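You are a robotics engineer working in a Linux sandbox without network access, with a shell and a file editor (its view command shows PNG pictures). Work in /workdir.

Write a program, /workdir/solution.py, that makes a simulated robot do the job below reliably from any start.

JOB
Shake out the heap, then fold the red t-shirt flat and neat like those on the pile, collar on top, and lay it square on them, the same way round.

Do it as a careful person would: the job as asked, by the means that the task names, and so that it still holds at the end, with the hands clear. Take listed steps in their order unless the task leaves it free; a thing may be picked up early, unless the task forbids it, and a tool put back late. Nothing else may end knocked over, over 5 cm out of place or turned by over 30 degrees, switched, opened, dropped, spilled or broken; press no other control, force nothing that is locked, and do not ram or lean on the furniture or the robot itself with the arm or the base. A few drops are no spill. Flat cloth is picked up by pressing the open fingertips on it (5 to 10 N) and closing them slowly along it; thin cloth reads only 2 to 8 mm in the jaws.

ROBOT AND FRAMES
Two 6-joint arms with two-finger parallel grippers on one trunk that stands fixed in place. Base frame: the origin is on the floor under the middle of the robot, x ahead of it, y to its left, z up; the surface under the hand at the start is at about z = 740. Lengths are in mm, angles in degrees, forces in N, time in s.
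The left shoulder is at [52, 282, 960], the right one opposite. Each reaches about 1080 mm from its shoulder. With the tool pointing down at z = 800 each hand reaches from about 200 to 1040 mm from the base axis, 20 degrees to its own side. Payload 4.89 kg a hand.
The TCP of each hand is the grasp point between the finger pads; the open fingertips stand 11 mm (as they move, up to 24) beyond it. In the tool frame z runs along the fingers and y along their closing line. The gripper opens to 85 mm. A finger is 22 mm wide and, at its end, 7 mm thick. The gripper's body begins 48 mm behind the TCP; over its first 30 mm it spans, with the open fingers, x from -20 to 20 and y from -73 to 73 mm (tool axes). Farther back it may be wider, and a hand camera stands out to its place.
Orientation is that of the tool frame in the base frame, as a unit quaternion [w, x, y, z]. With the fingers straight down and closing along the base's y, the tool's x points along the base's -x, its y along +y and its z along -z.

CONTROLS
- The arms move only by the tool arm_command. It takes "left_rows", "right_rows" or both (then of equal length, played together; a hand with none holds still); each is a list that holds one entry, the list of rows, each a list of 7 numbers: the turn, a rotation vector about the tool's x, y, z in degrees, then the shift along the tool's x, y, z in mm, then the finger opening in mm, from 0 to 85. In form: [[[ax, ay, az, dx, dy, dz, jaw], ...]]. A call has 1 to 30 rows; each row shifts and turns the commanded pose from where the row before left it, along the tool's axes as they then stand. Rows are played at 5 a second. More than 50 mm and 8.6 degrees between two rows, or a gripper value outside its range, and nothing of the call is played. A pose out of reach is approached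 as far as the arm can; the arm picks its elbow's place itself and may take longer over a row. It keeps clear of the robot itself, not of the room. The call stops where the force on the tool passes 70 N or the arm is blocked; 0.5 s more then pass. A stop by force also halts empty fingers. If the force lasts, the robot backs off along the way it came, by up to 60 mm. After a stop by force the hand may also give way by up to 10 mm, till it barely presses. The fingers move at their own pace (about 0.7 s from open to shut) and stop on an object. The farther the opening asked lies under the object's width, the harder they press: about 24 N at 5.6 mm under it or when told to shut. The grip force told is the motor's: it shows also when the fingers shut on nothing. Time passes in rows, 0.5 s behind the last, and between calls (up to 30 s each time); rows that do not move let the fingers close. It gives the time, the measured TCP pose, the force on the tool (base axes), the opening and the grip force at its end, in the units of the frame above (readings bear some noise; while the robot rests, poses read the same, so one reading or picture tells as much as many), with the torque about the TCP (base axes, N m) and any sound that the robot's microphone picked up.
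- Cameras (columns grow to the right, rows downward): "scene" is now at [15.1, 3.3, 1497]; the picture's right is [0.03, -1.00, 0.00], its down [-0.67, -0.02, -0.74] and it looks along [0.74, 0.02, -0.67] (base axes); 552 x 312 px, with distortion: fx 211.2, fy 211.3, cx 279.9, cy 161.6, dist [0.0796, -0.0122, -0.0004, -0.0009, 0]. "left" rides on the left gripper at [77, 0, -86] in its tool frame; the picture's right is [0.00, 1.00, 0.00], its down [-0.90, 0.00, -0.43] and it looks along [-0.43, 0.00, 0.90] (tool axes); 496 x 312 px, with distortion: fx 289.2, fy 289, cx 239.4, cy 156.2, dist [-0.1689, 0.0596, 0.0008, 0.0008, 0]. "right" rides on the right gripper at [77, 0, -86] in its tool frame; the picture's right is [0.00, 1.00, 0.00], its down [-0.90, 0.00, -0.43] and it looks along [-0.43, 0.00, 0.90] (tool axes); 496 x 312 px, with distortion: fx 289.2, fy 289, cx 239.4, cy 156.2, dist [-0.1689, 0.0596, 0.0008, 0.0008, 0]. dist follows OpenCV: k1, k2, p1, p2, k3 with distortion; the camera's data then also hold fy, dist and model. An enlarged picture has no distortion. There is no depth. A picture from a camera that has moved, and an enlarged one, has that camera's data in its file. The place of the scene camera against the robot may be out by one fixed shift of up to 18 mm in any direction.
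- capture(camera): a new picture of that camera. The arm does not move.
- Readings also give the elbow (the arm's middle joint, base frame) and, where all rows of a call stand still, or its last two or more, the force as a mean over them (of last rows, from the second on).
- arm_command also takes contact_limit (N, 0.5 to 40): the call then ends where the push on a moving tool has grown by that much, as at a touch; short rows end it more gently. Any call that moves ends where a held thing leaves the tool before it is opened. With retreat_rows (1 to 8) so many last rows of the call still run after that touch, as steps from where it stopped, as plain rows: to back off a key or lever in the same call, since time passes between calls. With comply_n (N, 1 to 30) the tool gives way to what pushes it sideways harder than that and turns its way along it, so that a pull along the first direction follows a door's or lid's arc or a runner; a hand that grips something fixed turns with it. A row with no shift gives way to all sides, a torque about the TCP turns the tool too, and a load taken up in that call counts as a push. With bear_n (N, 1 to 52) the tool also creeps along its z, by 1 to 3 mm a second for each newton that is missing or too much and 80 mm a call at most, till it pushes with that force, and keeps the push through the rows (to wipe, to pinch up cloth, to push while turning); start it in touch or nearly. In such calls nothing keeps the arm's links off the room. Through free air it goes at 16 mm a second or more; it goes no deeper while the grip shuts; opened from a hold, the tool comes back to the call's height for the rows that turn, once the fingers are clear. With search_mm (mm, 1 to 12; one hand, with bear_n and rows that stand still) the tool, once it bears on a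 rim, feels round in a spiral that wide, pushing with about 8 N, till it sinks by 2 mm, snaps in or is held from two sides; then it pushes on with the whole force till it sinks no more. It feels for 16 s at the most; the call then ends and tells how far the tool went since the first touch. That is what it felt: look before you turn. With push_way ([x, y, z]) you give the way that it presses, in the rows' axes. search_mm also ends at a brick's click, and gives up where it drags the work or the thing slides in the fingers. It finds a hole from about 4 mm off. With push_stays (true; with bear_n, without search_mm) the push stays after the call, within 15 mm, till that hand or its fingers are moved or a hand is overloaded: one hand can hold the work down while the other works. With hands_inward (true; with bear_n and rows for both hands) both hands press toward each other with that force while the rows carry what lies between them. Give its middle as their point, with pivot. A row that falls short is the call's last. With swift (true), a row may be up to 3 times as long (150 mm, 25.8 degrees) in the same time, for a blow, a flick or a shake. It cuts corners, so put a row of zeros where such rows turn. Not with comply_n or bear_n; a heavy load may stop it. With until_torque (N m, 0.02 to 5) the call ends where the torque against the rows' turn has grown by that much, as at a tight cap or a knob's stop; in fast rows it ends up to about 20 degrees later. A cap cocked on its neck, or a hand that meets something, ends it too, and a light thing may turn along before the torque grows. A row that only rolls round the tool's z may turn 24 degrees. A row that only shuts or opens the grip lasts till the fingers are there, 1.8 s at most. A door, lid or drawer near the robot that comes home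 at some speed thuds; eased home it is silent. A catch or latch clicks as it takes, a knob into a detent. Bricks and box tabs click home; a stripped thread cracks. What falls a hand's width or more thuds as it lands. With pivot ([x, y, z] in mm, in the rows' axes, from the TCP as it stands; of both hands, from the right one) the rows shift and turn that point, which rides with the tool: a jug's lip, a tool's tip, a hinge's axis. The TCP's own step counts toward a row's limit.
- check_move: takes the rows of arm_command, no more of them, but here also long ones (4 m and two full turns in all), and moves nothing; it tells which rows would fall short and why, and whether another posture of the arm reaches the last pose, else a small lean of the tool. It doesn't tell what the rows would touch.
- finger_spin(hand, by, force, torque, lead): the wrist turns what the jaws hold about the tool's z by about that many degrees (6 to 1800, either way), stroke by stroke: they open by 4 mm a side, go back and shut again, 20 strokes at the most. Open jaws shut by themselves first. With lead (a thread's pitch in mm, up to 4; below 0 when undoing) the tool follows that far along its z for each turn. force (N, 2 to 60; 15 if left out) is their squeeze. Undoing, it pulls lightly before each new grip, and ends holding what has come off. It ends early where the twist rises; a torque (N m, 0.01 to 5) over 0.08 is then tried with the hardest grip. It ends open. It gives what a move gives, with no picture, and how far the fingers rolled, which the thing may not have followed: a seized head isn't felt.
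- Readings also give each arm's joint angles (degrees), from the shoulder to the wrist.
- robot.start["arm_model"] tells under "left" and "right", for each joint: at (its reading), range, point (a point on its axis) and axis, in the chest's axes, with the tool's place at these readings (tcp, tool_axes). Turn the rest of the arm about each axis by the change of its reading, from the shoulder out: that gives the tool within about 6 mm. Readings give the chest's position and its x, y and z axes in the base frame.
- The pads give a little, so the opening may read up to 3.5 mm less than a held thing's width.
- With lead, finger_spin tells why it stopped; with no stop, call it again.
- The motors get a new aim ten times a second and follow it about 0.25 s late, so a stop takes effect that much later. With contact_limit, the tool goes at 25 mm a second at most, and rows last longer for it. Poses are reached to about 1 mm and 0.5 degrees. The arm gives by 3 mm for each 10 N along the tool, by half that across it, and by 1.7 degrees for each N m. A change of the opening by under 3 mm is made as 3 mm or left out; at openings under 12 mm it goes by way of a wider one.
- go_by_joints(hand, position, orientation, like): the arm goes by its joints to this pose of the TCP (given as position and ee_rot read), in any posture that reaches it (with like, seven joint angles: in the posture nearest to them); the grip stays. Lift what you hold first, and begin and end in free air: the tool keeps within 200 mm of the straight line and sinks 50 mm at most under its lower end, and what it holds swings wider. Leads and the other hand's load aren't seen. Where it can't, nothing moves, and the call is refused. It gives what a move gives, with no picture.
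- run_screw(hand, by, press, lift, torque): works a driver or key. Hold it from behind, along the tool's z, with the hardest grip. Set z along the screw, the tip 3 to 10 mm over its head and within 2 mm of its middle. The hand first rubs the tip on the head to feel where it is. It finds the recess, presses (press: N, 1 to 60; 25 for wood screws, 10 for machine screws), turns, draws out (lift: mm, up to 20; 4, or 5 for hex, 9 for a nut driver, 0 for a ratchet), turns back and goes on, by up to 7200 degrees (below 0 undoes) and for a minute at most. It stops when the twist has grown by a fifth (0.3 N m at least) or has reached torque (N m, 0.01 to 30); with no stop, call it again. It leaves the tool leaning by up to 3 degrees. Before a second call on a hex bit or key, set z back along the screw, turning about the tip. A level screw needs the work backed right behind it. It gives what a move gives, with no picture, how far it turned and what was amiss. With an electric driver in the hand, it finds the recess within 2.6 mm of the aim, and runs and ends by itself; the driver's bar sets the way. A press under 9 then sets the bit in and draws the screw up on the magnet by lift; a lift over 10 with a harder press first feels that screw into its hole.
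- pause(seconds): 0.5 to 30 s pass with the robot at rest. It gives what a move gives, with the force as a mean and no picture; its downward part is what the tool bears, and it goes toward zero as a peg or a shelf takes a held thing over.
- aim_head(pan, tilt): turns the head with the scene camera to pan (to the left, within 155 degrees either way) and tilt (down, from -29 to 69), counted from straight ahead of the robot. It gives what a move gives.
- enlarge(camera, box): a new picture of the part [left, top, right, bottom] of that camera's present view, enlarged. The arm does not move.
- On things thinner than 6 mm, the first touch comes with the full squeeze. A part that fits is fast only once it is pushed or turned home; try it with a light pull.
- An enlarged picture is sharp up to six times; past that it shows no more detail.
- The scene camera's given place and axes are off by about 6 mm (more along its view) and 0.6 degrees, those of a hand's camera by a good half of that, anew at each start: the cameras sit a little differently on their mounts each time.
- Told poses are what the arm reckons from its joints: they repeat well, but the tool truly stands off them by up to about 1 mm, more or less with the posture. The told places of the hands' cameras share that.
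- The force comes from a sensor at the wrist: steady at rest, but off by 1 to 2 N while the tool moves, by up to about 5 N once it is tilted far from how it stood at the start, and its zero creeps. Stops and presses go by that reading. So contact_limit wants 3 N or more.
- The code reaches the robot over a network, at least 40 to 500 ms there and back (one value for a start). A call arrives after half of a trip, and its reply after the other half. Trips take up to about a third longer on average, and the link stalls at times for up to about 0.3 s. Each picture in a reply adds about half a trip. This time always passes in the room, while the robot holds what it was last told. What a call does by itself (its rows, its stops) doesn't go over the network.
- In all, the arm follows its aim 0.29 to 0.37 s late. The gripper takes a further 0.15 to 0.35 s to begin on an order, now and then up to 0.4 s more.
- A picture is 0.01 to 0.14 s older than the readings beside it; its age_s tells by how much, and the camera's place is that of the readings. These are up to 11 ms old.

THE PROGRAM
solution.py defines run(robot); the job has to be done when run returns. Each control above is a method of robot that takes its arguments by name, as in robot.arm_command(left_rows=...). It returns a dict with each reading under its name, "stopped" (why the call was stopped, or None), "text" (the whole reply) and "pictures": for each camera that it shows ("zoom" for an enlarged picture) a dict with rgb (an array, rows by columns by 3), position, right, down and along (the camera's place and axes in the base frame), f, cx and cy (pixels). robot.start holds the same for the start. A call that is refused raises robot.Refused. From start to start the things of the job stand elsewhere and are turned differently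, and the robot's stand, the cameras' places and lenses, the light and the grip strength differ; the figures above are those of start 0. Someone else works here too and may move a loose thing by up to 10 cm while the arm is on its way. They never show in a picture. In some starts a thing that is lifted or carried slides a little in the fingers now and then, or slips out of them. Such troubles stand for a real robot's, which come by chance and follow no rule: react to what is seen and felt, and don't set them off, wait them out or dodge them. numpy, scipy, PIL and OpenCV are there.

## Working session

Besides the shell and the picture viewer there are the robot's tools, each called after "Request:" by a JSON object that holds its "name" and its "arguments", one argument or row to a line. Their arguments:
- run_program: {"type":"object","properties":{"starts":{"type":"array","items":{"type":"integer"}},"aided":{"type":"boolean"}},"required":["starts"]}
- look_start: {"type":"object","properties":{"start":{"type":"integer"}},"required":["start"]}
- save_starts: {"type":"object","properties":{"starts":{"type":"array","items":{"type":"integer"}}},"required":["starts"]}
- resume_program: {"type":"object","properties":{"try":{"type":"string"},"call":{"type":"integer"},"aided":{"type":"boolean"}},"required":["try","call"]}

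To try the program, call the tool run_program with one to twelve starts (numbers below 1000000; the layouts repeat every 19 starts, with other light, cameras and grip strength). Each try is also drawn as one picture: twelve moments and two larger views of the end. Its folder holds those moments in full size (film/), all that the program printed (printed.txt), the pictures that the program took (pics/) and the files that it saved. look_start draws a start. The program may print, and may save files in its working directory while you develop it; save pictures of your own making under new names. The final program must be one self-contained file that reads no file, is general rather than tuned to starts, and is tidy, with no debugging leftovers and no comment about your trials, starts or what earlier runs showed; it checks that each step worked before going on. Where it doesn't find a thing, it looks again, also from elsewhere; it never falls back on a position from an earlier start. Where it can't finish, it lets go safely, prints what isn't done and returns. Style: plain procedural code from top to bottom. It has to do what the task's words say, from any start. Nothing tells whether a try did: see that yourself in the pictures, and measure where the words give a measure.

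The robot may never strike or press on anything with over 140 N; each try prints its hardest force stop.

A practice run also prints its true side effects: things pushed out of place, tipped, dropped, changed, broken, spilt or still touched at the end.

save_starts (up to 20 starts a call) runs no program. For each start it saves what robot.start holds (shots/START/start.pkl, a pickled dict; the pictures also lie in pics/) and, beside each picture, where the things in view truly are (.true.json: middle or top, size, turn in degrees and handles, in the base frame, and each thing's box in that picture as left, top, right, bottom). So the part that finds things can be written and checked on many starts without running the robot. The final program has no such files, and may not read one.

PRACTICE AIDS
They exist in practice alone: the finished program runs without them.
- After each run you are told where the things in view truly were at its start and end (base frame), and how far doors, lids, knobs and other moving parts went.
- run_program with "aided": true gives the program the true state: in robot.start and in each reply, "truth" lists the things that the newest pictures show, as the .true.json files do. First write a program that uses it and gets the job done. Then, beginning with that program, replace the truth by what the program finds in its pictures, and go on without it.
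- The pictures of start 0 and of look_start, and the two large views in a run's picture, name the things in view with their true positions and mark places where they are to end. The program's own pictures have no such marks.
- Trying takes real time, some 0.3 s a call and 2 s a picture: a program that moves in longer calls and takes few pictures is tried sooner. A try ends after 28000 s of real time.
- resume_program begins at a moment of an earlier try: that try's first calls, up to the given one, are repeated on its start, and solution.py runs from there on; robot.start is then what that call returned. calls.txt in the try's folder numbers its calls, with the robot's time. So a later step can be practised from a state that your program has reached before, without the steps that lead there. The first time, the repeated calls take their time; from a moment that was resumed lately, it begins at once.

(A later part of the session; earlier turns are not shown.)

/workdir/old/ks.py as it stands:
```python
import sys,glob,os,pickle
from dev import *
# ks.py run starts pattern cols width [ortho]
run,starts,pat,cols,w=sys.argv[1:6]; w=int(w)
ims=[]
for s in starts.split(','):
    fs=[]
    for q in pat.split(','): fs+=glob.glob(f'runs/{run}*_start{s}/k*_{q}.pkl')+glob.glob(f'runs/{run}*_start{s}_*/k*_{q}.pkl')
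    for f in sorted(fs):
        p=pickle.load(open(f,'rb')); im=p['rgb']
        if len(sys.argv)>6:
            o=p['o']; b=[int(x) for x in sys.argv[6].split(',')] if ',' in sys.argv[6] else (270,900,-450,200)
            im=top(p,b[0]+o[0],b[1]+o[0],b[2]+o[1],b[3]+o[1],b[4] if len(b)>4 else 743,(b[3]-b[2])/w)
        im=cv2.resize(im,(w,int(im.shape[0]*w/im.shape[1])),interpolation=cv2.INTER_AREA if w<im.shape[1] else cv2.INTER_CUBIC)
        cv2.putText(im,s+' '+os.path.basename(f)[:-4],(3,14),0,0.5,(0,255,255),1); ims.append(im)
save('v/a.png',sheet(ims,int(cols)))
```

```bash
cd /workdir; cat last.py ks.py dry.py fake.py dev.py; ls runs; ls runs/010_start0 runs/010_start0/film; cat runs/010_start0/log.txt
```

```text
import sys,glob,os,pickle
from dev import *
# last.py run name index cols width [box]: one picture per start
run,name,idx,cols,w=sys.argv[1:6]; w=int(w); ims=[]
b=[int(x) for x in sys.argv[6].split(',')] if len(sys.argv)>6 else None
for d in sorted(glob.glob(f'runs/{run}*'),key=lambda d:int(d.split('start')[1].split('_')[0])):
    fs=sorted(glob.glob(f'{d}/k*_{name}.pkl'),key=lambda f:int(os.path.basename(f)[1:].split('_')[0]))
    for i in map(int,idx.split(',')):
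        if not -len(fs)<=i<len(fs): continue
        p=pickle.load(open(fs[i],'rb')); im=p['rgb']
        if b: im=top(p,b[0],b[1],b[2],b[3],b[4] if len(b)>4 else 3,(b[3]-b[2])/w)
        im=cv2.resize(im,(w,int(im.shape[0]*w/im.shape[1])),interpolation=cv2.INTER_AREA if w<im.shape[1] else cv2.INTER_CUBIC)
        t=d.split('start')[1]+' '+os.path.basename(fs[i])[:-4]
        cv2.putText(im,t,(3,14),0,0.5,(0,0,0),3); cv2.putText(im,t,(3,14),0,0.5,(0,255,255),1); ims.append(im)
save(os.environ.get('O','v/a.png'),sheet(ims,int(cols)))
import sys,glob,os,pickle
from dev import *
# ks.py run starts names cols width [o|x0,x1,y0,y1[,z]]   (table frame)
run,starts,pat,cols,w=sys.argv[1:6]; w=int(w)
ims=[]
ss=starts.split(',') if starts!='all' else sorted({d.split('start')[1].split('_')[0] for d in glob.glob(f'runs/{run}*')},key=int)
for s in ss:
    fs=[]
    for q in pat.split(','): fs+=glob.glob(f'runs/{run}*_start{s}/k*{q}.pkl')+glob.glob(f'runs/{run}*_start{s}_*/k*{q}.pkl')
    for f in sorted(set(fs)):
        p=pickle.load(open(f,'rb')); im=p['rgb']
        if len(sys.argv)>6:
            b=[int(x) for x in sys.argv[6].split(',')] if ',' in sys.argv[6] else (-30,600,-580,50)
            im=top(p,b[0],b[1],b[2],b[3],b[4] if len(b)>4 else 3,(b[3]-b[2])/w)
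        im=cv2.resize(im,(w,int(im.shape[0]*w/im.shape[1])),interpolation=cv2.INTER_AREA if w<im.shape[1] else cv2.INTER_CUBIC)
        cv2.putText(im,s+' '+os.path.basename(f)[:-4],(3,14),0,0.5,(0,0,0),3); cv2.putText(im,s+' '+os.path.basename(f)[:-4],(3,14),0,0.5,(0,255,255),1); ims.append(im)
save('v/a.png',sheet(ims,int(cols)))
import sys,time,os; sys.path.insert(0,'/workdir'); os.makedirs('/tmp/f',exist_ok=True); os.chdir('/tmp/f'); os.system('rm -f /tmp/f/*')
from fake import *; import solution as S
for st in map(int,sys.argv[1].split(',')):
    S.START=st; r=Scripted(st,[(290,-660,0),(220,-620,-31),(360,-740,20)][st%3]); t=time.time(); os.system('rm -f log.txt'); S.run(r)
    L=open('log.txt').read().splitlines()
    print('start',st,'cpu %.1f'%(time.time()-t),'sim %.0f'%r.r['time_s'],'stage',r.stage)
    for l in L:
        if len(sys.argv)>2 or any(k in l for k in ('tight','SETB','GAVE')): print('   ',l[:190])
"""A kinematic stand-in for the robot: plays rows, takes no pictures of its own."""
import numpy as np, pickle
from scipy.spatial.transform import Rotation as Rot
O={0:(0,0),1:(50,-250),2:(-50,50),3:(0,-150),4:(0,-150),5:(-50,-250),10:(-50,-250),6:(0,-300),7:(-50,-50),12:(-50,-50),13:(-50,-50),8:(0,-100),14:(0,-100),17:(0,-100),9:(-100,50),11:(50,-250),15:(0,0),16:(0,100),18:(0,0)}
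class Fake:
    def __init__(s,start):
        s.start=pickle.load(open(f'/workdir/shots/{start}/start.pkl','rb')); s.r={k:v for k,v in s.start.items()}; s.r['text']=''; s.r['stopped']=None; s.corner=np.array([300+O[start][0],150+O[start][1],740.])
    def arm_command(s,**k):
        for h in ('left','right'):
            if h+'_rows' not in k: continue
            rows=k[h+'_rows'][0]; assert 1<=len(rows)<=30
            w,x,y,z=s.r[h+'_ee_rot']; R=Rot.from_quat([x,y,z,w]); p=np.array(s.r[h+'_position'],float); m=3 if k.get('swift') else 1
            for r in rows:
                assert np.linalg.norm(r[:3])<=8.6*m and np.linalg.norm(r[3:6])<=50*m and 0<=r[6]<=85,r
                p=p+R.apply(r[3:6]); R=R*Rot.from_rotvec(r[:3],degrees=True)
            x,y,z,w=R.as_quat(); s.r=dict(s.r); s.r[h+'_ee_rot']=[w,x,y,z]; s.r[h+'_position']=list(p); s.r[h+'_finger_gap']=max(rows[-1][6],3.0)
        s.r['time_s']+=len(rows)*0.2+0.7
        return s.r
    def capture(s,camera): return dict(s.r,pictures={camera:s.start['pictures'][camera]})
    def enlarge(s,camera,box): return dict(s.r,pictures={'zoom':s.start['pictures'][camera]})
import cv2
def poly_flat(c,h,pts):
    a=np.array([np.cos(np.radians(h)),np.sin(np.radians(h))]); l=np.array([-a[1],a[0]])
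    return np.array([np.array(c)-v*a+u*l for u,v in pts])
def sym(half): return half+[(-u,v) for u,v in half[::-1]]
FLAT=sym([(0,14),(35,10),(53,0),(133,48),(185,75),(165,200),(157,200),(157,435),(0,435)])
FULL=sym([(0,14),(35,10),(53,0),(133,48),(243,130),(190,203),(157,180),(157,435),(0,435)])
STRIP=sym([(0,14),(35,10),(53,0),(95,26),(95,435),(0,435)]); PACK=sym([(0,14),(35,10),(53,0),(95,26),(95,232),(0,232)])
class Scripted(Fake):
    def __init__(s,start,pile=(290,-660,0)):
        super().__init__(start); s.corner=s.corner+[4,-10,0]; s.stage=0; s.pile=pile
        s.shapes=[np.array([(425,-185),(470,-230),(590,-200),(590,-30),(470,-60),(440,-130),(460,-150)]),
          np.array([(290,-40),(150,-150),(70,-450),(230,-330)]),
          np.array([(70,-30),(60,-470),(270,-380),(368,-385),(362,-170),(200,-70)]),
          poly_flat((-40,-250),180,sym([(0,90),(230,90),(160,190),(157,420),(0,420)])),
          poly_flat((490,-188),10,FLAT),poly_flat((490,-188),10,FLAT),poly_flat((490,-188),10,STRIP),poly_flat((490,-188),10,PACK),np.array([(0,0),(1,1),(0,1)])]
    def arm_command(s,**k):
        was=s.r['right_finger_gap']; r=super().arm_command(**k)
        if was<5 and r['right_finger_gap']>10: s.stage+=1
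        return r
    def aim_head(s,**k): return s.r
    def enlarge(s,camera,box): return dict(s.r,pictures={'zoom':s.capture(camera)['pictures'][camera]})
    def capture(s,camera):
        if camera=='scene': return super().capture(camera)
        w,x,y,z=s.r[camera+'_ee_rot']; R=Rot.from_quat([x,y,z,w])
        p=dict(position=s.r[camera+'_position']+R.apply([77,0,-86]),right=R.apply([0,1,0]),down=R.apply([-0.9026,0,-0.4305]),along=R.apply([-0.4305,0,0.9026]),f=270.,cx=240.,cy=156.)
        u,v=np.meshgrid(np.arange(496),np.arange(312)); d=p['along']+((u-240)/270)[...,None]*p['right']+((v-156)/270)[...,None]*p['down']
        im=np.full((312,496,3),120,np.uint8)
        def paint(poly,z,col):
            q=(p['position']+d*((740+z-p['position'][2])/np.minimum(d[...,2],-1e-3))[...,None]-s.corner)[...,:2]
            m=np.zeros((1600,1600),np.uint8); cv2.fillPoly(m,[np.round(np.array(poly)+[500,1300]).astype(np.int32)],1)
            k=np.clip(q+[500,1300],0,1599).astype(int); im[m[k[...,1],k[...,0]]>0]=col
        paint([(0,0),(596,0),(596,-1200),(0,-1200)],0,(225,185,130)); paint(s.shapes[s.stage],3,(220,95,80))
        h=s.pile[2]; paint(poly_flat(np.array(s.pile[:2])+116*np.array([np.cos(np.radians(h)),np.sin(np.radians(h))]),h,PACK),44,(70,110,170))
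        return dict(s.r,pictures={camera:dict(p,rgb=im)})
import cv2, numpy as np, json, pickle
def load(path):
    c=json.load(open(path.replace('.png','.json')))
    c={k:(np.array(v,float) if isinstance(v,list) else v) for k,v in c.items()}
    c['rgb']=cv2.imread(path)[:,:,::-1].copy()
    return c
def project(p,P):
    d=np.asarray(P,float)-p['position']
    z=d@p['along']; z=np.where(z>1e-6,z,np.nan)
    x=d@p['right']/z; y=d@p['down']/z
    k=p.get('dist')
    if k is not None:
        r2=x*x+y*y; g=1+k[0]*r2+k[1]*r2*r2+k[4]*r2**3
        x,y=x*g+2*k[2]*x*y+k[3]*(r2+2*x*x), y*g+k[2]*(r2+2*y*y)+2*k[3]*x*y
        x=np.where(r2<3.5,x,np.nan)
    return np.stack([p['f']*x+p['cx'],p.get('fy',p['f'])*y+p['cy']],-1)
def top(p,x0,x1,y0,y1,z=740,s=2.0):
    X,Y=np.meshgrid(np.arange(x1,x0,-s),np.arange(y1,y0,-s),indexing='ij')
    uv=np.nan_to_num(project(p,np.stack([X,Y,np.full_like(X,z)],-1)),nan=-10).astype(np.float32)
    return cv2.remap(p['rgb'],uv[...,0],uv[...,1],cv2.INTER_CUBIC)
def grid(im,x0,x1,y0,y1,s,step=100):
    im=im.copy()
    for x in range(int(np.ceil(x0/step))*step,int(x1),step):
        r=int((x1-x)/s); cv2.line(im,(0,r),(im.shape[1],r),(255,255,255),1); cv2.putText(im,str(x),(2,r-2),0,0.4,(0,0,0),1)
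    for y in range(int(np.ceil(y0/step))*step,int(y1),step):
        r=int((y1-y)/s); cv2.line(im,(r,0),(r,im.shape[0]),(255,255,255),1); cv2.putText(im,str(y),(r+2,12),0,0.4,(0,0,0),1)
    return im
def save(n,im): cv2.imwrite(n,np.ascontiguousarray(im[:,:,::-1]))
def sheet(ims,cols,w=None):
    if w: ims=[cv2.resize(i,(w,int(i.shape[0]*w/i.shape[1])),interpolation=cv2.INTER_AREA if w<i.shape[1] else cv2.INTER_CUBIC) for i in ims]
    H=max(i.shape[0] for i in ims);W=max(i.shape[1] for i in ims)
    ims=[np.pad(i,((0,H-i.shape[0]),(0,W-i.shape[1]),(0,0))) for i in ims]
    while len(ims)%cols: ims.append(np.zeros_like(ims[0]))
    return np.vstack([np.hstack(ims[k:k+cols]) for k in range(0,len(ims),cols)])
002_start12
003_start0
004_start0
005_start0
005_start16
005_start6
005_start9
006_start0
006_start1
006_start11
006_start12
006_start14
006_start16
006_start2
006_start3
006_start5
006_start6
006_start8
006_start9
007_start0
007_start14
008_start0
008_start1
008_start10
008_start11
008_start2
008_start3
008_start4
008_start5
008_start6
008_start7
008_start8
008_start9
009_start12
009_start13
009_start14
009_start15
009_start16
009_start17
009_start18
010_start0
010_start1
010_start10
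010_start11
010_start2
010_start3
010_start4
010_start5
010_start6
010_start7
010_start8
010_start9
runs/010_start0:
calls.txt
film
film.png
k01_table.pkl
k02_pile.pkl
k03_pile.pkl
k04_over.pkl
k05_hover.pkl
k06_grip.pkl
k07_over.pkl
k08_hover.pkl
k09_hover.pkl
k10_grip.pkl
k11_grip.pkl
k12_over.pkl
k13_hover.pkl
k14_hover.pkl
k15_grip.pkl
k16_grip.pkl
k17_over.pkl
k18_flatz.pkl
k19_hover.pkl
k20_hover.pkl
k21_grip.pkl
k22_grip.pkl
k23_side.pkl
k24_hover.pkl
k25_hover.pkl
k26_grip.pkl
k27_grip.pkl
k28_side.pkl
k29_hover.pkl
k30_hover.pkl
k31_grip.pkl
k32_grip.pkl
k33_half.pkl
k34_hover.pkl
k35_grip.pkl
k36_carry.pkl
k37_end.pkl
log.txt
pics
printed.txt
solution.py

runs/010_start0/film:
00_0s.png
01_12s.png
02_37s.png
03_50s.png
04_62s.png
05_75s.png
06_94s.png
07_107s.png
08_127s.png
09_149s.png
10_179s.png
11_188s.png
[3.0] corner [304. 138. 740.]
[6.5] pile {'middle': array([ 336.3, -658.6]), 'heading': np.float64(20.6667465158192), 'length': np.float64(215.95578483579627), 'width': np.float64(170.56423458860849)}
[9.7] look call 9 real 15 l [125 120 231   0   0   0] F[-0.5  0.3  0.3] gap 85.1 r [ 151 -235  500    0  -12    0] F[-0.3  0.9  0. ] gap 85.1
[9.7]       T [[502, -45, 1], [517, -116, 1], [421, -182, 1], [581, -63, 1], [500, -209, 5]] 0.2 111.0
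[9.7] last None area 31564 long 245.0 hem None
[12.4]   shift [-6.  0.] 0.018
[18.7] pinched call 13 real 62 l [125 120 230   0   0   0] F[ 0.   0.2 -0.2] gap 85.1 r [ 425 -179    2   45    1    0] F[ 1.  -0.7  7.6] gap 4.5
[18.7]       T [[502, -45, 1], [517, -116, 1], [420, -183, 8], [581, -63, 1], [499, -210, 5]] 0.19 110.0
[23.7] hung call 16 real 126 l [126 120 230   0   0   0] F[-0.3  0.9 -0.2] gap 85.1 r [ 152 -300  538   20    0    0] F[ 0.  0. -1.] gap 4.5
[23.7]       T [[122, -226, 81], [103, -299, 235], [147, -302, 545], [211, -299, 97], [151, -218, 335]] 0.1 557.0
[28.8] laid call 17 real 183 l [126 120 230   0   0   0] F[-0.4  0.5 -0.2] gap 85.1 r [278 -57  13  20   0   0] F[-0.1 -0.4  0.4] gap 4.5
[28.8]       T [[36, -346, 2], [114, -290, 18], [274, -59, 20], [144, -392, 1], [223, -193, 4]] 0.36 50.0
[33.6] look call 20 real 212 l [126 120 230   0   0   0] F[-0.3  0.9  0.2] gap 85.1 r [ 148 -234  500    0  -12    0] F[-1.   0.7 -0.3] gap 85.1
[33.6]       T [[36, -346, 2], [114, -290, 18], [291, -25, 16], [144, -392, 1], [223, -193, 4]] 0.37 51.0
[33.6] last None area 53948 long 430.0 hem None
[36.9]   shift [-2. -4.] 0.023
[36.9]   shift [-4.  2.] 0.018
[43.7] pinched call 25 real 283 l [296 -42   4 -45   0   0] F[-1.4 -0.7  7.4] gap 5.9 r [ 215 -420    2   45    1    0] F[-0.6  1.4  5.1] gap 3.6
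[43.7]       T [[36, -346, 2], [117, -286, 17], [281, -27, 18], [153, -409, 1], [223, -193, 4]] 0.37 48.0
[47.1] up call 28 real 331 l [161 -62 367 -33  25   0] F[-0.2  1.7  1.3] gap 5.9 r [ 161 -439  368   57   25    0] F[ 0.2 -0.4 -0.3] gap 3.6
[47.1]       T [[173, -434, 114], [177, -133, 81], [139, -51, 372], [167, -475, 312], [181, -223, 251]] 0.16 396.0
[49.5] stopped: stopped in row 8 (left hand): the force on the tool changed by as much as was asked; the commanded pose now lies on the row's line, as far along as the tool got
[49.5] taut call 29 real 357 l [160 -29 370 -33  25   0] F[-0.4 -1.   1. ] gap 5.9 r [ 161 -470  370   57   25    0] F[ 0.7  2.  -0.6] gap 3.6
[49.5]       T [[161, -425, 127], [156, -134, 108], [138, -18, 376], [150, -481, 306], [184, -231, 286]] 0.12 399.0
[52.2] shaken call 31 real 388 l [160 -35 370 -33  25   0] F[ 0.4 -0.2  1.4] gap 5.9 r [ 160 -466  370   57   25    0] F[ 0.8  1.3 -0.5] gap 3.6
[52.2]       T [[157, -429, 125], [156, -135, 103], [138, -24, 376], [149, -481, 306], [182, -230, 280]] 0.12 400.0
[57.3] laid call 32 real 444 l [ 75 -54  15 -33  25   0] F[0.3 1.6 0.8] gap 5.6 r [  74 -447   16   57    7    0] F[1.  0.2 0. ] gap 3.6
[57.3]       T [[305, -442, 7], [338, -138, 2], [53, -44, 21], [122, -483, 7], [194, -228, 6]] 0.64 47.0
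[62.3] look call 35 real 466 l [126 121 230 -33   0   0] F[-0.1 -0.1  0.2] gap 85.1 r [ 150 -234  499    0  -12    0] F[-0.5  0.7  0.3] gap 85.1
[62.3]       T [[305, -442, 7], [338, -138, 2], [59, -34, 11], [127, -483, 7], [194, -228, 6]] 0.65 40.0
[62.3] last tips area 95936 long 486.0 hem {'heading': -6, 'corners': [array([ 347.3, -130.2]), array([ 317.2, -444.7])], 'length': np.float64(305.117885847717), 'width': np.float64(315.93536837135457), 'fault': np.float64(4.0891356908450645)}
[65.0]   shift [-4.  2.] 0.01
[65.0]   shift [-4.  2.] 0.013
[74.6] pinched call 40 real 542 l [ 337 -144    3  -96    0    0] F[-1.8 -0.8  7.7] gap 5.9 r [ 309 -426    2   84    0    0] F[-1.6  0.1  6.9] gap 5.3
[74.6]       T [[308, -446, 1], [343, -132, 1], [65, -32, 11], [139, -482, 6], [203, -230, 6]] 0.65 38.0
[77.7] up call 43 real 576 l [ 134 -128  476  -80   25    4] F[-0.3  1.2  0.8] gap 1.7 r [ 181 -396  476   99   25    4] F[ 0.5 -0.5 -1.1] gap 2.5
[77.7]       T [[184, -416, 479], [131, -113, 476], [150, -81, 136], [228, -417, 133], [172, -256, 54]] 0.15 487.0
[79.4] taut call 44 real 587 l [ 134 -108  480  -80   25    4] F[ 0.3 -1.1  0.8] gap 1.7 r [ 188 -417  480  100   25    5] F[ 0.2  1.5 -1. ] gap 2.5
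[79.4]       T [[191, -437, 482], [131, -93, 481], [144, -94, 140], [217, -440, 137], [175, -257, 63]] 0.13 491.0
[82.1] shaken call 46 real 606 l [ 133 -112  480  -81   25    4] F[-0.4  0.3  1.3] gap 1.7 r [ 187 -412  481  100   25    4] F[ 0.3  0.5 -0.7] gap 2.5
[82.1]       T [[189, -432, 483], [131, -97, 481], [157, -92, 137], [222, -434, 135], [167, -262, 59]] 0.13 492.0
[88.7] laid call 47 real 653 l [  42 -112   15  -80   25    4] F[0.2 0.7 1.4] gap 1.7 r [  95 -411   16   99   15    4] F[ 0.9  0.4 -0.1] gap 2.5
[88.7]       T [[99, -431, 15], [40, -98, 16], [356, 0, 10], [425, -332, 22], [473, -184, 5]] 0.87 36.0
[94.4] look call 50 real 667 l [127 120 230 -81   0   0] F[-0.2  0.1 -0.2] gap 85.1 r [ 151 -235  501    0  -12    0] F[-0.3  0.6 -0.3] gap 85.1
[94.4]       T [[87, -411, 26], [32, -101, 10], [357, 0, 10], [423, -332, 22], [473, -184, 5]] 0.9 36.0
[94.4] last hem area 137016 long 505.0 hem {'heading': -171, 'corners': [array([  69.6, -415.5]), array([  26. , -102.8])], 'length': np.float64(446.8398970188725), 'width': np.float64(315.6676165876141), 'fault': np.float64(5.129633745549041)}
[94.4] collar [ 475. -186.] -1.1 100 axis 9.6 length 449.0
[94.4]   fold left 149 411
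[94.4]   fold right 178 73
[97.5]   shift [ 2. -2.] 0.008
[97.5]   shift [-4.  2.] 0.011
[107.1] pinched call 56 real 735 l [  47 -110    2   10    0    0] F[0.7 1.2 8.3] gap 4.8 r [ 429 -370    3   25    0    0] F[-1.4  1.7  6.5] gap 3.9
[107.1]       T [[76, -410, 21], [32, -112, 7], [359, 1, 9], [436, -350, 12], [471, -191, 11]] 0.9 36.0
[110.3] laid call 59 real 772 l [  68 -234   15   10   -3   15] F[-1.5  0.2  0.7] gap 2.5 r [ 398 -189   14   25    3  -15] F[0.2 0.2 0.8] gap 3.9
[110.3]       T [[130, -404, 13], [53, -237, 18], [305, -14, 12], [403, -167, 10], [474, -174, 2]] 0.62 36.0
[114.5]   !! right hand out of reach, approached as far as the arm can: row 2 (row 2: the arm would meet the other arm; short by 18.0 mm and 1.0 degrees)
[114.5] sides call 62 real 795 l [  72 -213  143   10   15   15] F[-1.   0.5  0.8] gap 30.5 r [ 268 -157  165   19    2  -15] F[0.3 0.  0.3] gap 30.0
[114.5]       T [[129, -406, 13], [58, -244, 15], [305, -14, 12], [399, -166, 9], [473, -175, 2]] 0.63 36.0
[114.5]   fold left 200 144
[114.5]   fold right 90 271
[117.6]   shift [ 2. -8.] 0.01
[117.6]   shift [8. 6.] 0.186
[127.4] pinched call 67 real 876 l [303 -21   2  -6   0   0] F[ 0.6 -1.2  6.7] gap 3.6 r [ 231 -314    5   10    0    0] F[1.6 0.1 7.2] gap 5.6
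[127.4]       T [[137, -409, 11], [64, -243, 18], [302, -21, 14], [383, -170, 9], [472, -176, 2]] 0.63 37.0
[131.2] laid call 70 real 919 l [ 342 -246   15   -5  -21  -21] F[ 0.2 -0.6  4.8] gap 3.6 r [ 229 -305   15   10    3  -15] F[ 0.5 -0.3  0.6] gap 2.5
[131.2]       T [[143, -400, 12], [68, -252, 12], [345, -242, 25], [381, -177, 17], [472, -183, 2]] 0.5 43.0
[136.2] sides call 73 real 950 l [126 120 229  -5   0   0] F[-0.2 -0.5  0.1] gap 85.1 r [ 153 -235  500    0  -12    0] F[-0.3  0.8 -0.2] gap 84.8
[136.2]       T [[139, -408, 10], [68, -252, 12], [347, -282, 19], [386, -178, 12], [475, -185, 2]] 0.51 34.0
[136.2]   half left 48 423
[136.2]   half right 129 400
[138.9]   shift [-2.  0.] 0.009
[138.9]   shift [-2. -2.] 0.007
[149.0] pinched call 78 real 1034 l [  50 -210    4  -80    0    0] F[ 1.1 -0.4  6.7] gap 3.1 r [ 101 -382    2   99    0    0] F[ 1.2 -0.2  7.4] gap 2.8
[149.0]       T [[116, -407, 15], [54, -251, 16], [340, -281, 18], [378, -175, 12], [468, -183, 2]] 0.51 32.0
[154.0] laid call 81 real 1075 l [ 430 -146   16  -80    0    0] F[-0.9  0.   2.7] gap 2.8 r [ 456 -320   14   99    0    0] F[-0.2  0.6  0.2] gap 2.8
[154.0]       T [[456, -352, 2], [450, -181, 24], [349, -279, 12], [381, -174, 7], [469, -183, 2]] 0.27 44.0
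[159.6] halved call 84 real 1094 l [126 120 230 -81   0   0] F[ 0.  -0.1  0.1] gap 84.8 r [ 150 -234  500    0  -12    0] F[-0.3  0.9 -0.3] gap 85.1
[159.6]       T [[452, -353, 2], [455, -180, 6], [348, -279, 12], [380, -174, 8], [467, -183, 2]] 0.28 43.0
[162.4]   shift [-8.  0.] 0.001
[167.7] pinched call 88 real 1140 l [126 120 230 -81   0   0] F[ 0.  -0.1  0.3] gap 84.8 r [ 271 -237    7   99    0    0] F[0.8 0.1 7. ] gap 4.8
[167.7]       T [[436, -354, 2], [434, -187, 4], [332, -282, 11], [364, -177, 9], [454, -184, 2]] 0.26 43.0
[176.9] turned call 91 real 1206 l [126 120 230 -81   0   0] F[0.  0.  0.3] gap 84.8 r [ 202 -560  296  -69    0    0] F[ 0.   0.4 -1. ] gap 4.5
[176.9]       T [[218, -490, 118], [209, -625, 85], [206, -511, 239], [206, -585, 164], [203, -565, 71]] 0.11 320.0
[183.5] laid call 93 real 1248 l [126 121 229 -81   0   0] F[-0.1  0.5  0. ] gap 84.8 r [ 254 -689   65  -69   19    7] F[ 1.3 -0.2  0.4] gap 4.5
[183.5]       T [[390, -548, 60], [426, -701, 51], [288, -614, 66], [391, -670, 85], [464, -633, 56]] 0.25 96.0
[188.0] end call 96 real 1266 l [126 120 229 -81   0   0] F[ 0.1 -0.1  0.1] gap 84.8 r [ 191 -658  330    0    4    0] F[ 0.2  0.1 -0.2] gap 85.1
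[188.0]       T [[390, -547, 58], [426, -701, 51], [289, -614, 67], [394, -670, 83], [465, -633, 52]] 0.26 95.0
```

View /workdir/start0/pics/000_scene.png

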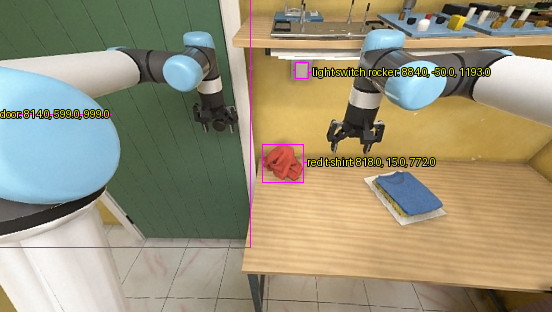

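```bash
cd /workdir; python ks.py 010 1,7,8,9 side,half 3 420 -30,560,-520,50
```

```text
(no output)
```

View /workdir/v/a.png

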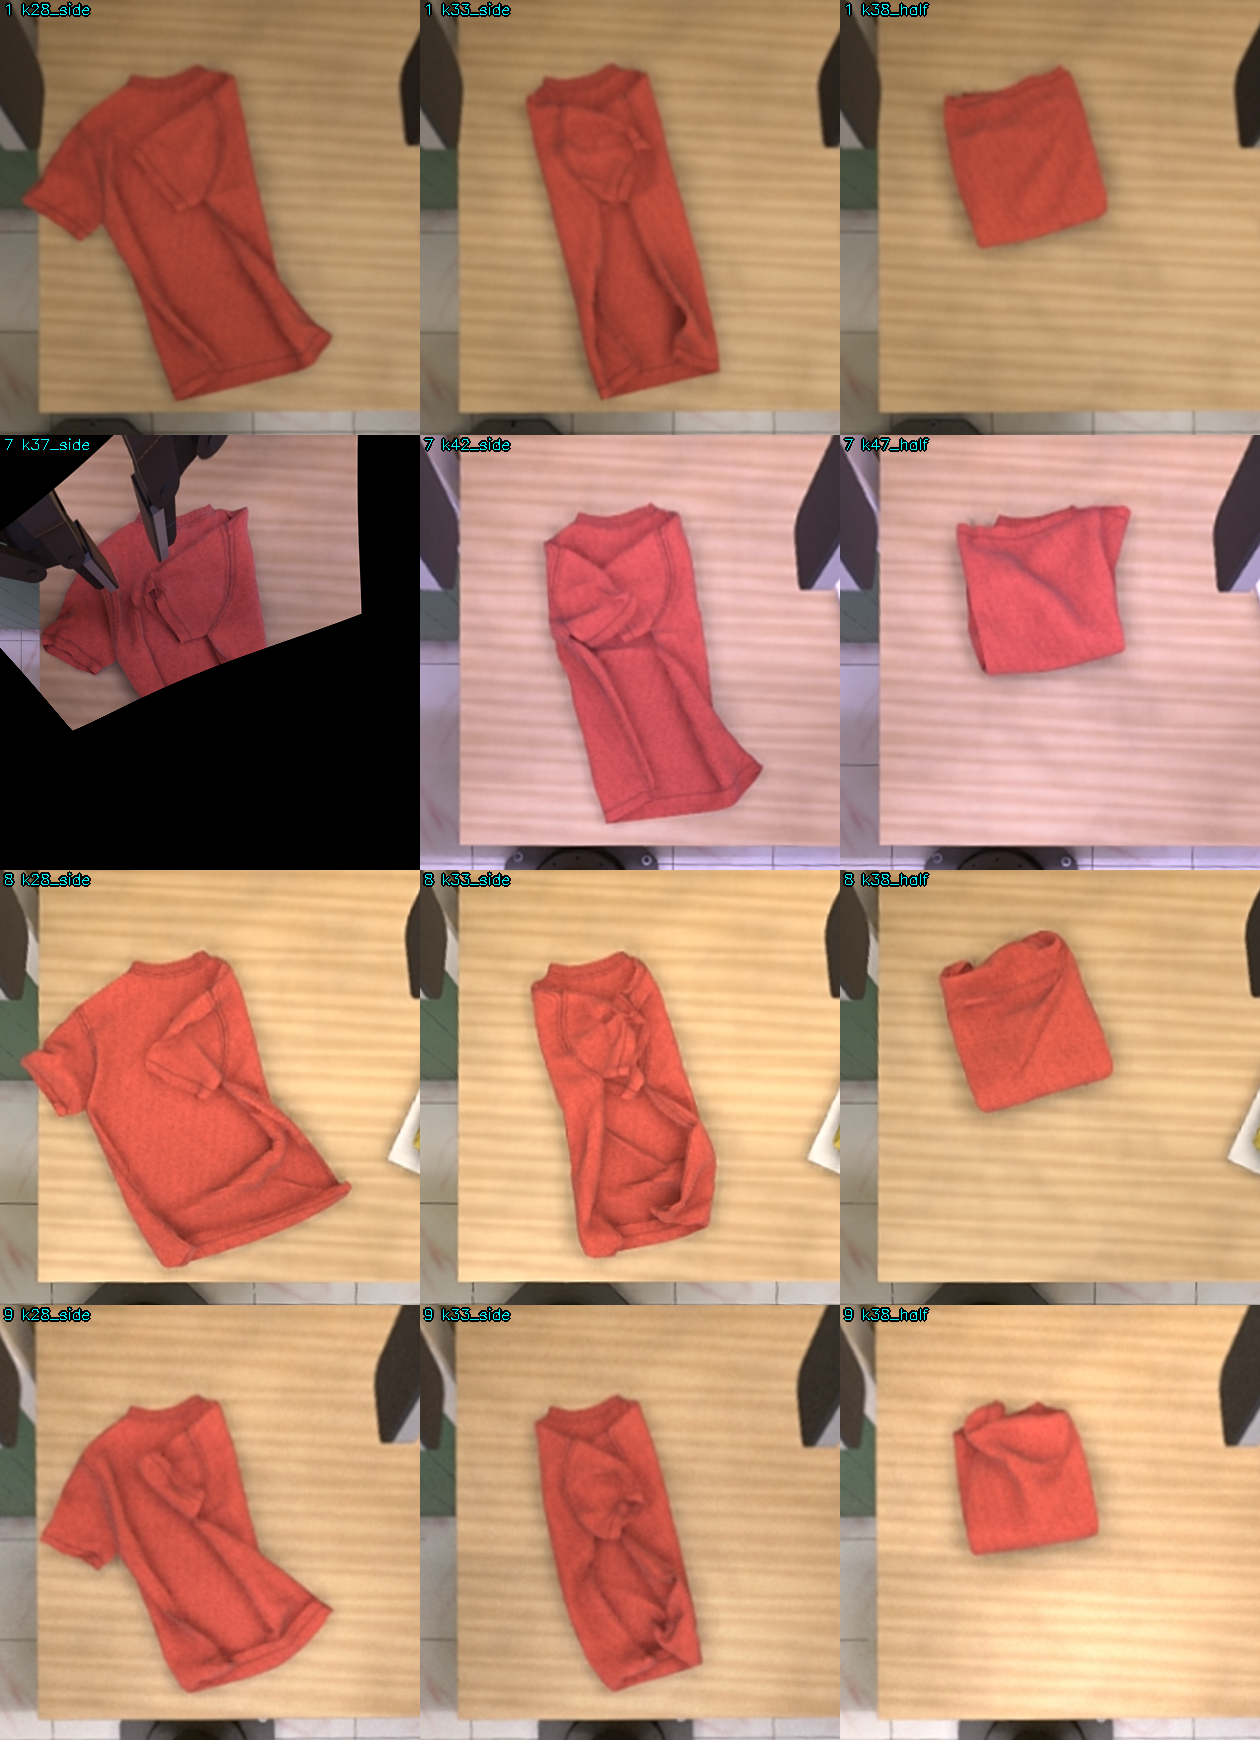

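```bash
cd /workdir; O=v/a.png python last.py 010 end -1 3 480; O=v/b.png python last.py 010 carry -1 3 480; O=v/c.png python last.py 010 flatz -1 4 330;  O=v/d.png python last.py 010 pile -1 3 480
```

```text
(no output)
```

View /workdir/v/a.png

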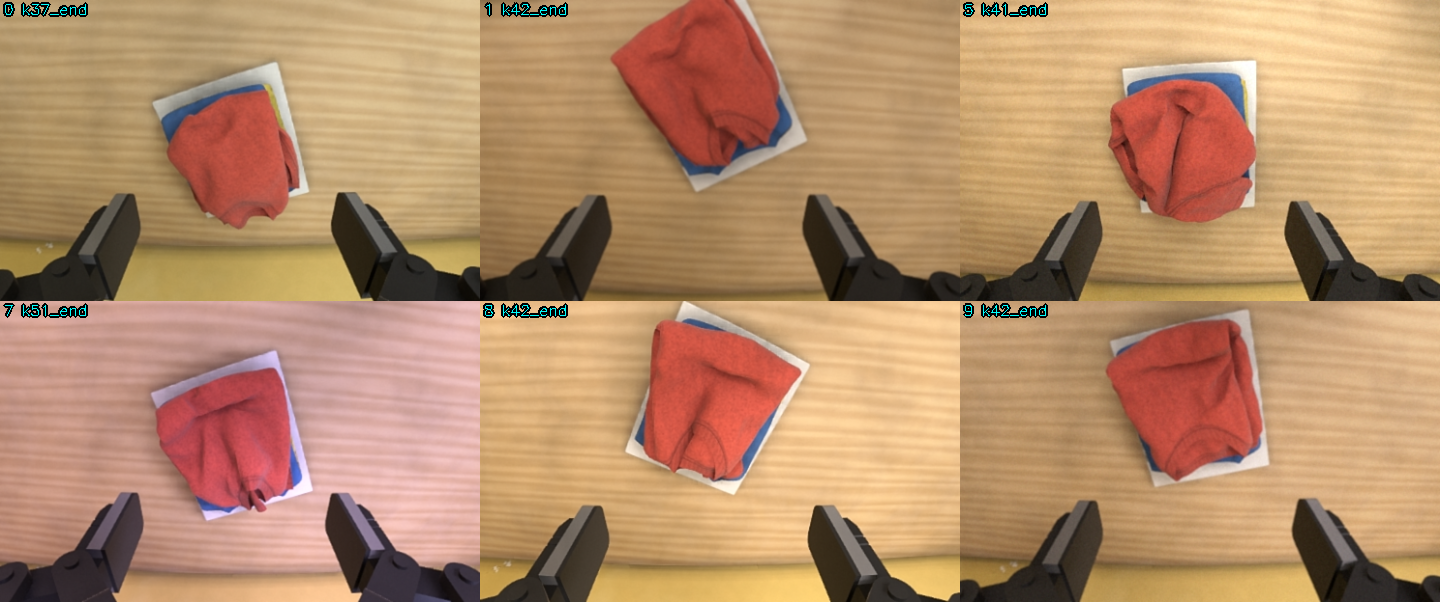

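View /workdir/v/b.png

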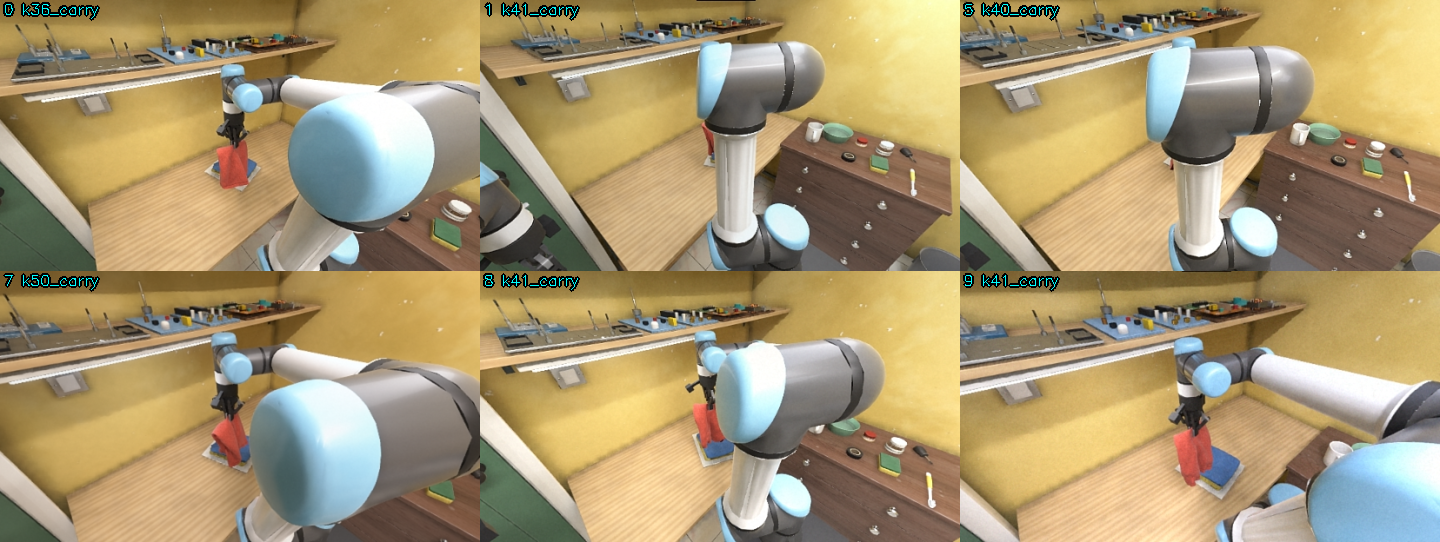

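View /workdir/v/c.png

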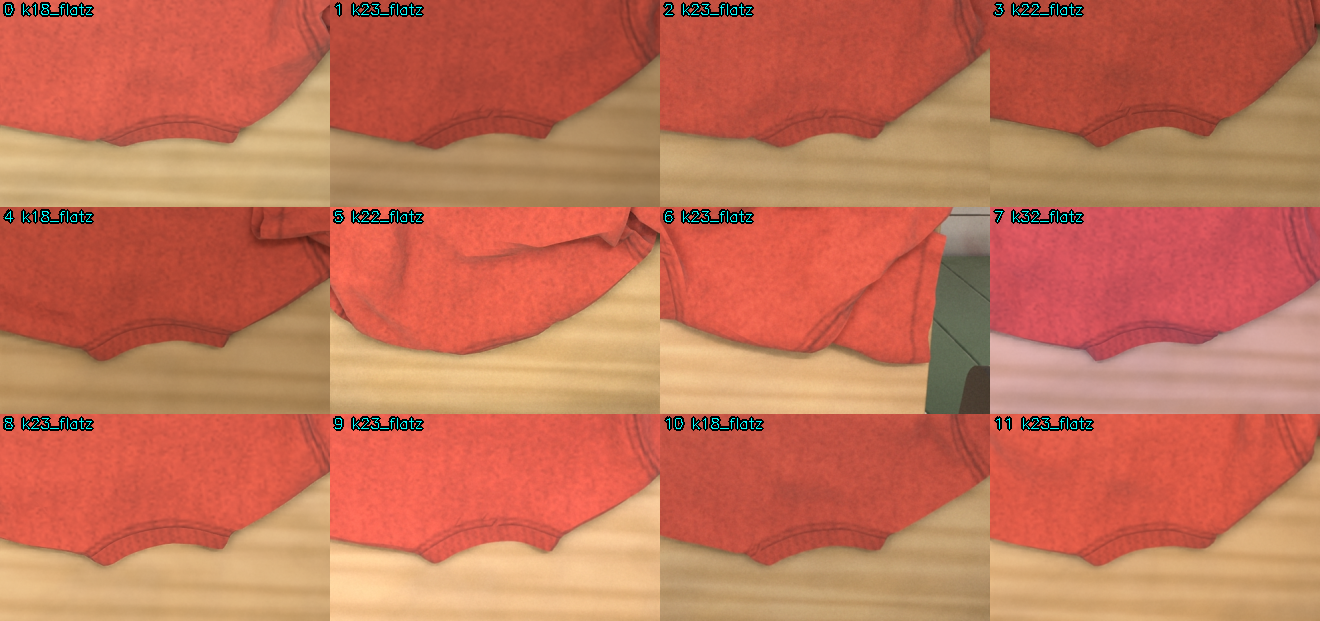

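```bash
cd /workdir; for s in 0 1 2 3 4 5 6 7 8 9 10 11; do echo "== $s"; grep -v '^\[[0-9.]*\]       T' runs/010_start$s/log.txt | grep -A1 -E 'other arm' | cut -c1-175 | grep -v '^--'; done | head -90; head -5 runs/010_start1/calls.txt | cut -c1-400; tail -22 runs/010_start1/calls.txt | cut -c1-120; grep halved runs/010_start*/log.txt | cut -c1-60
```

```text
== 0
[114.5]   !! right hand out of reach, approached as far as the arm can: row 2 (row 2: the arm would meet the other arm; short by 18.0 mm and 1.0 degrees)
[114.5] sides call 62 real 795 l [  72 -213  143   10   15   15] F[-1.   0.5  0.8] gap 30.5 r [ 268 -157  165   19    2  -15] F[0.3 0.  0.3] gap 30.0
== 1
[117.3]   !! left hand out of reach, approached as far as the arm can: row 3 (row 3: the arm would meet the other arm; short by 11.0 mm and 0.0 degrees)
[120.4] look call 65 real 906 l [ 81 119 228 -81   0   0] F[ 0.3 -0.3  0.1] gap 85.1 r [ 148 -233  500    0  -12   -1] F[ 0.   0.7 -0.3] gap 84.8
[137.7]   !! right hand out of reach, approached as far as the arm can: row 11 (row 11: the arm would meet the other arm; short by 20.0 mm and 1.0 degrees)
[137.7] laid call 74 real 1026 l [  62 -220   50   14    1   12] F[-0.1  0.4 -0.1] gap 2.3 r [ 352 -196  107   28    3  -11] F[-0.8 -0.1 -0.2] gap 2.6
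[139.9]   !! left hand out of reach, approached as far as the arm can: row 5 (row 5: the arm would meet the other arm; short by 23.0 mm and 0.0 degrees)
[142.8] sides call 77 real 1041 l [ 81 120 231  14   0   0] F[ 0.  -0.4  0. ] gap 85.1 r [ 151 -236  501    0  -12    0] F[-0.2 -0.1  0.1] gap 85.1
== 2
[147.2]   !! left hand out of reach, approached as far as the arm can: row 13 (row 13: the arm would meet the other arm; short by 9.0 mm and 0.0 degrees)
[147.2]   !! right hand out of reach, approached as far as the arm can: row 13 (row 13: the arm would meet the other arm; short by 10.0 mm and 0.0 degrees)
[147.2] laid call 74 real 991 l [  80 -229   38   14   -3   14] F[-0.6  0.7  0.1] gap 2.2 r [ 344 -163   54   29    3  -14] F[-0.4 -0.7 -0.8] gap 2.2
[148.8] stopped: stopped in row 2 (left hand): the arm was blocked (arm near the other arm); the commanded pose is now the measured one
[148.8]   !! left hand out of reach, approached as far as the arm can: row 2 (row 2: the arm would meet the other arm; short by 18.0 mm and 0.0 degrees)
[148.8]   !! right hand out of reach, approached as far as the arm can: row 2 (row 2: the arm would meet the other arm; short by 18.0 mm and 0.0 degrees)
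[148.8] GAVE UP the arm was stopped: stopped in row 2 (left hand): the arm was blocked (arm near the other arm); the commanded pose is now the measured one
[150.4]   !! left hand out of reach, approached as far as the arm can: row 1 (row 1: the arm would meet the other arm; short by 6.0 mm and 0.0 degrees)
== 3
[161.8]   !! right hand out of reach, approached as far as the arm can: row 11 (row 11: the arm would meet the other arm; short by 18.0 mm and 1.0 degrees)
[161.8] laid call 72 real 1124 l [  68 -217   48   12    2   12] F[-0.7 -0.4  0.1] gap 4.1 r [ 335 -207  100   27    3  -12] F[-0.3  0.   0.5] gap 2.9
[163.7]   !! left hand out of reach, approached as far as the arm can: row 2 (row 2: the arm would meet the other arm; short by 24.0 mm and 0.0 degrees)
[163.7]   !! right hand out of reach, approached as far as the arm can: row 2 (row 2: the arm would meet the other arm; short by 16.0 mm and 0.0 degrees)
[164.7] stopped: stopped in row 1 (left hand): the arm was blocked (arm near the other arm); the commanded pose is now the measured one
[164.7]   !! left hand out of reach, approached as far as the arm can: row 1 (row 1: the arm would meet the other arm; short by 38.0 mm and 0.0 degrees)
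[164.7]   !! right hand out of reach, approached as far as the arm can: row 1 (row 1: the arm would meet the other arm; short by 55.0 mm and 3.0 degrees)
[164.7] GAVE UP the arm was stopped: stopped in row 1 (left hand): the arm was blocked (arm near the other arm); the commanded pose is now the measured one
== 4
[110.5]   !! right hand out of reach, approached as far as the arm can: row 1 (row 1: the arm would meet the other arm; short by 16.0 mm and 1.0 degrees)
[110.5] sides call 63 real 803 l [  79 -247  116   12   15   15] F[ 0.4  0.1 -0.4] gap 30.4 r [ 301 -148  122   24    3  -15] F[-0.3  0.   0.9] gap 29.6
[112.4]   !! left hand out of reach, approached as far as the arm can: row 1 (row 1: the arm would meet the other arm; short by 45.0 mm and 8.0 degrees)
[112.4]   !! right hand out of reach, approached as far as the arm can: row 1 (row 1: the arm would meet the other arm; short by 66.0 mm and 3.0 degrees)
[112.4]   shift [16.  4.] 0.097
[114.3]   !! left hand out of reach, approached as far as the arm can: row 1 (row 1: the arm would meet the other arm; short by 41.0 mm and 7.0 degrees)
[114.3]   !! right hand out of reach, approached as far as the arm can: row 1 (row 1: the arm would meet the other arm; short by 24.0 mm and 2.0 degrees)
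[117.7] pinched call 68 real 811 l [  84 -233  103   11   15   14] F[ 0.2 -0.2  0.1] gap 0.0 r [ 299 -152  114   24    3  -15] F[0.8 0.3 0.6] gap 0.0
[118.8] stopped: stopped in row 1 (left hand): the arm was blocked (arm near the other arm); the commanded pose is now the measured one
== 5
[117.8]   !! left hand out of reach, approached as far as the arm can: row 28 (row 28: the arm would meet the other arm; short by 8.0 mm and 1.0 degrees)
[118.7] laid call 61 real 865 l [  99 -107   52  -82   25    5] F[ 2.1 -2.4 -0.5] gap 2.1 r [ 144 -399   47   97   15    9] F[-0.6  2.4  0.3] gap 2.3
[120.5]   !! left hand out of reach, approached as far as the arm can: row 2 (row 2: the arm would meet the other arm; short by 25.0 mm and 0.0 degrees)
[122.8] look call 64 real 878 l [167 121 230 -82   0   0] F[ 1.  -0.6  0.4] gap 85.3 r [ 149 -235  500    0  -12    0] F[ 0.3 -0.7 -1.2] gap 84.8
== 6
[117.4]   !! left hand out of reach, approached as far as the arm can: row 26 (row 26: the arm would meet the other arm; short by 8.0 mm and 1.0 degrees)
[117.4] laid call 62 real 853 l [119 -99  71 -80  31   6] F[-1.5 -1.1 -0.6] gap 1.7 r [ 166 -397   65  100   30    5] F[-1.5  1.5  0. ] gap 2.5
[119.2]   !! left hand out of reach, approached as far as the arm can: row 2 (row 2: the arm would meet the other arm; short by 26.0 mm and 0.0 degrees)
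[121.8] look call 65 real 890 l [129 120 230 -80   0   0] F[0.  0.2 0.8] gap 85.1 r [ 152 -236  500    0  -12    0] F[-0.2  1.  -0.7] gap 85.1
== 7
[212.8]   !! right hand out of reach, approached as far as the arm can: row 1 (row 1: the arm would meet the other arm; short by 22.0 mm and 1.0 degrees)
[212.8] sides call 106 real 1380 l [  64 -251  116   12    6   15] F[0.2 0.8 1.2] gap 30.4 r [ 312 -134  119   24    3  -15] F[ 0.5 -0.5 -0.3] gap 30.4
[214.8]   !! right hand out of reach, approached as far as the arm can: row 1 (row 1: the arm would meet the other arm; short by 68.0 mm and 3.0 degrees)
[214.8]   shift [ 6. 18.] 0.02
== 8
[135.6]   !! right hand out of reach, approached as far as the arm can: row 11 (row 11: the arm would meet the other arm; short by 5.0 mm and 0.0 degrees)
[135.6] laid call 75 real 1113 l [  71 -210   46   14    1   13] F[ 1.1 -0.2  0.1] gap 2.1 r [ 327 -188   98   29    3  -12] F[ 0.5 -0.5 -1.2] gap 2.4
[137.8]   !! left hand out of reach, approached as far as the arm can: row 4 (row 4: the arm would meet the other arm; short by 11.0 mm and 0.0 degrees)
[139.8] sides call 78 real 1127 l [133 120 229  14   0   0] F[ 0.6 -0.3  0.1] gap 84.7 r [ 150 -234  501    0  -12    0] F[0.6 1.  0.6] gap 85.0
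== 9
[156.9]   !! right hand out of reach, approached as far as the arm can: row 14 (row 14: the arm would meet the other arm; short by 21.0 mm and 0.0 degrees)
[156.9] laid call 75 real 1154 l [  69 -239   25   13    5   14] F[-0.4  0.8 -1.5] gap 4.1 r [ 309 -155   57   28    3  -13] F[-0.4 -0.4 -0.1] gap 2.9
[158.7]   !! left hand out of reach, approached as far as the arm can: row 2 (row 2: the arm would meet the other arm; short by 26.0 mm and 0.0 degrees)
[161.1] sides call 78 real 1177 l [226 119 232  13   9   0] F[-0.6  0.4 -1. ] gap 85.3 r [ 151 -236  499    0  -12    0] F[-0.7  0.4  0.3] gap 85.3
== 10
[91.5]   !! left hand out of reach, approached as far as the arm can: row 29 (row 29: the arm would meet the other arm; short by 27.0 mm and 2.0 degrees)
[92.5] laid call 48 real 710 l [  93 -104   47   55   24    5] F[ 1.  -0.3  0.4] gap 3.1 r [ 122 -407   29  -35   13   14] F[ 1.8 -0.8  0.8] gap 3.5
[94.3]   !! left hand out of reach, approached as far as the arm can: row 2 (row 2: the arm would meet the other arm; short by 13.0 mm and 0.0 degrees)
[96.6] look call 51 real 723 l [171 120 231  55   0   0] F[ 0.  -0.1 -0.2] gap 85.0 r [ 149 -235  499    0  -12    0] F[-1.   0.7  0.6] gap 85.0
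[115.3]   !! left hand out of reach, approached as far as the arm can: row 2 (row 2: the arm would meet the other arm; short by 3.0 mm and 0.0 degrees)
[116.3] stopped: stopped in row 2 (left hand): the arm was blocked (arm near the other arm); the commanded pose is now the measured one
[116.3]   !! left hand out of reach, approached as far as the arm can: row 2 (row 2: the arm would meet the other arm; short by 37.0 mm and 15.0 degrees)
[116.3]   !! right hand out of reach, approached as far as the arm can: row 2 (row 2: the arm would meet the other arm; short by 56.0 mm and 2.0 degrees)
[116.3] GAVE UP the arm was stopped: stopped in row 2 (left hand): the arm was blocked (arm near the other arm); the commanded pose is now the measured one
== 11
[147.9]   !! left hand out of reach, approached as far as the arm can: row 12 (row 12: the arm would meet the other arm; short by 12.0 mm and 1.0 degrees)
[147.9]   !! right hand out of reach, approached as far as the arm can: row 12 (row 12: the arm would meet the other arm; short by 20.0 mm and 1.0 degrees)
[147.9] laid call 74 real 1069 l [  58 -229   48   14   -3    3] F[-0.3  0.5 -0.1] gap 2.4 r [ 355 -191   86   28    3  -12] F[ 0.3 -0.9  0. ] gap 3.5
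[151.7]   !! right hand out of reach, approached as far as the arm can: row 1 (row 1: the arm would meet the other arm; short by 13.0 mm and 1.0 degrees)
[151.7] sides call 77 real 1085 l [  66 -234  138   14   15    3] F[ 0.1 -0.6 -0.4] gap 30.5 r [ 304 -160  175   26    3  -13] F[ 1.2  0.3 -0.3] gap 30.5
[153.8]   !! right hand out of reach, approached as far as the arm can: row 1 (row 1: the arm would meet the other arm; short by 40.0 mm and 2.0 degrees)
[153.8]   shift [ 6. 10.] 0.053
1 1.4 s arm_command
2 3.1 s arm_command
3 3.2 s capture
4 6.9 s arm_command
5 7.0 s capture
91 163.0 s capture
92 164.6 s arm_command
93 171.7 s arm_command
94 171.7 s capture
95 171.9 s capture
96 176.8 s arm_command
97 179.9 s arm_command
98 183.2 s arm_command
99 183.2 s capture
100 185.6 s arm_command
101 185.7 s capture
102 188.0 s arm_command
103 195.7 s arm_command
104 195.8 s capture
105 202.7 s arm_command
106 203.7 s arm_command
107 205.3 s aim_head
108 205.3 s capture
109 209.7 s arm_command
110 211.9 s arm_command
111 213.8 s arm_command
112 213.9 s capture
runs/010_start0/log.txt:[159.6] halved call 84 real 1094 l [
runs/010_start1/log.txt:[183.2] halved call 99 real 1244 l [
runs/010_start5/log.txt:[192.3] halved call 98 real 1261 l [
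runs/010_start7/log.txt:[258.0] halved call 128 real 1583 l 
runs/010_start8/log.txt:[177.9] halved call 100 real 1333 l 
runs/010_start9/log.txt:[211.7] halved call 100 real 1442 l 
```

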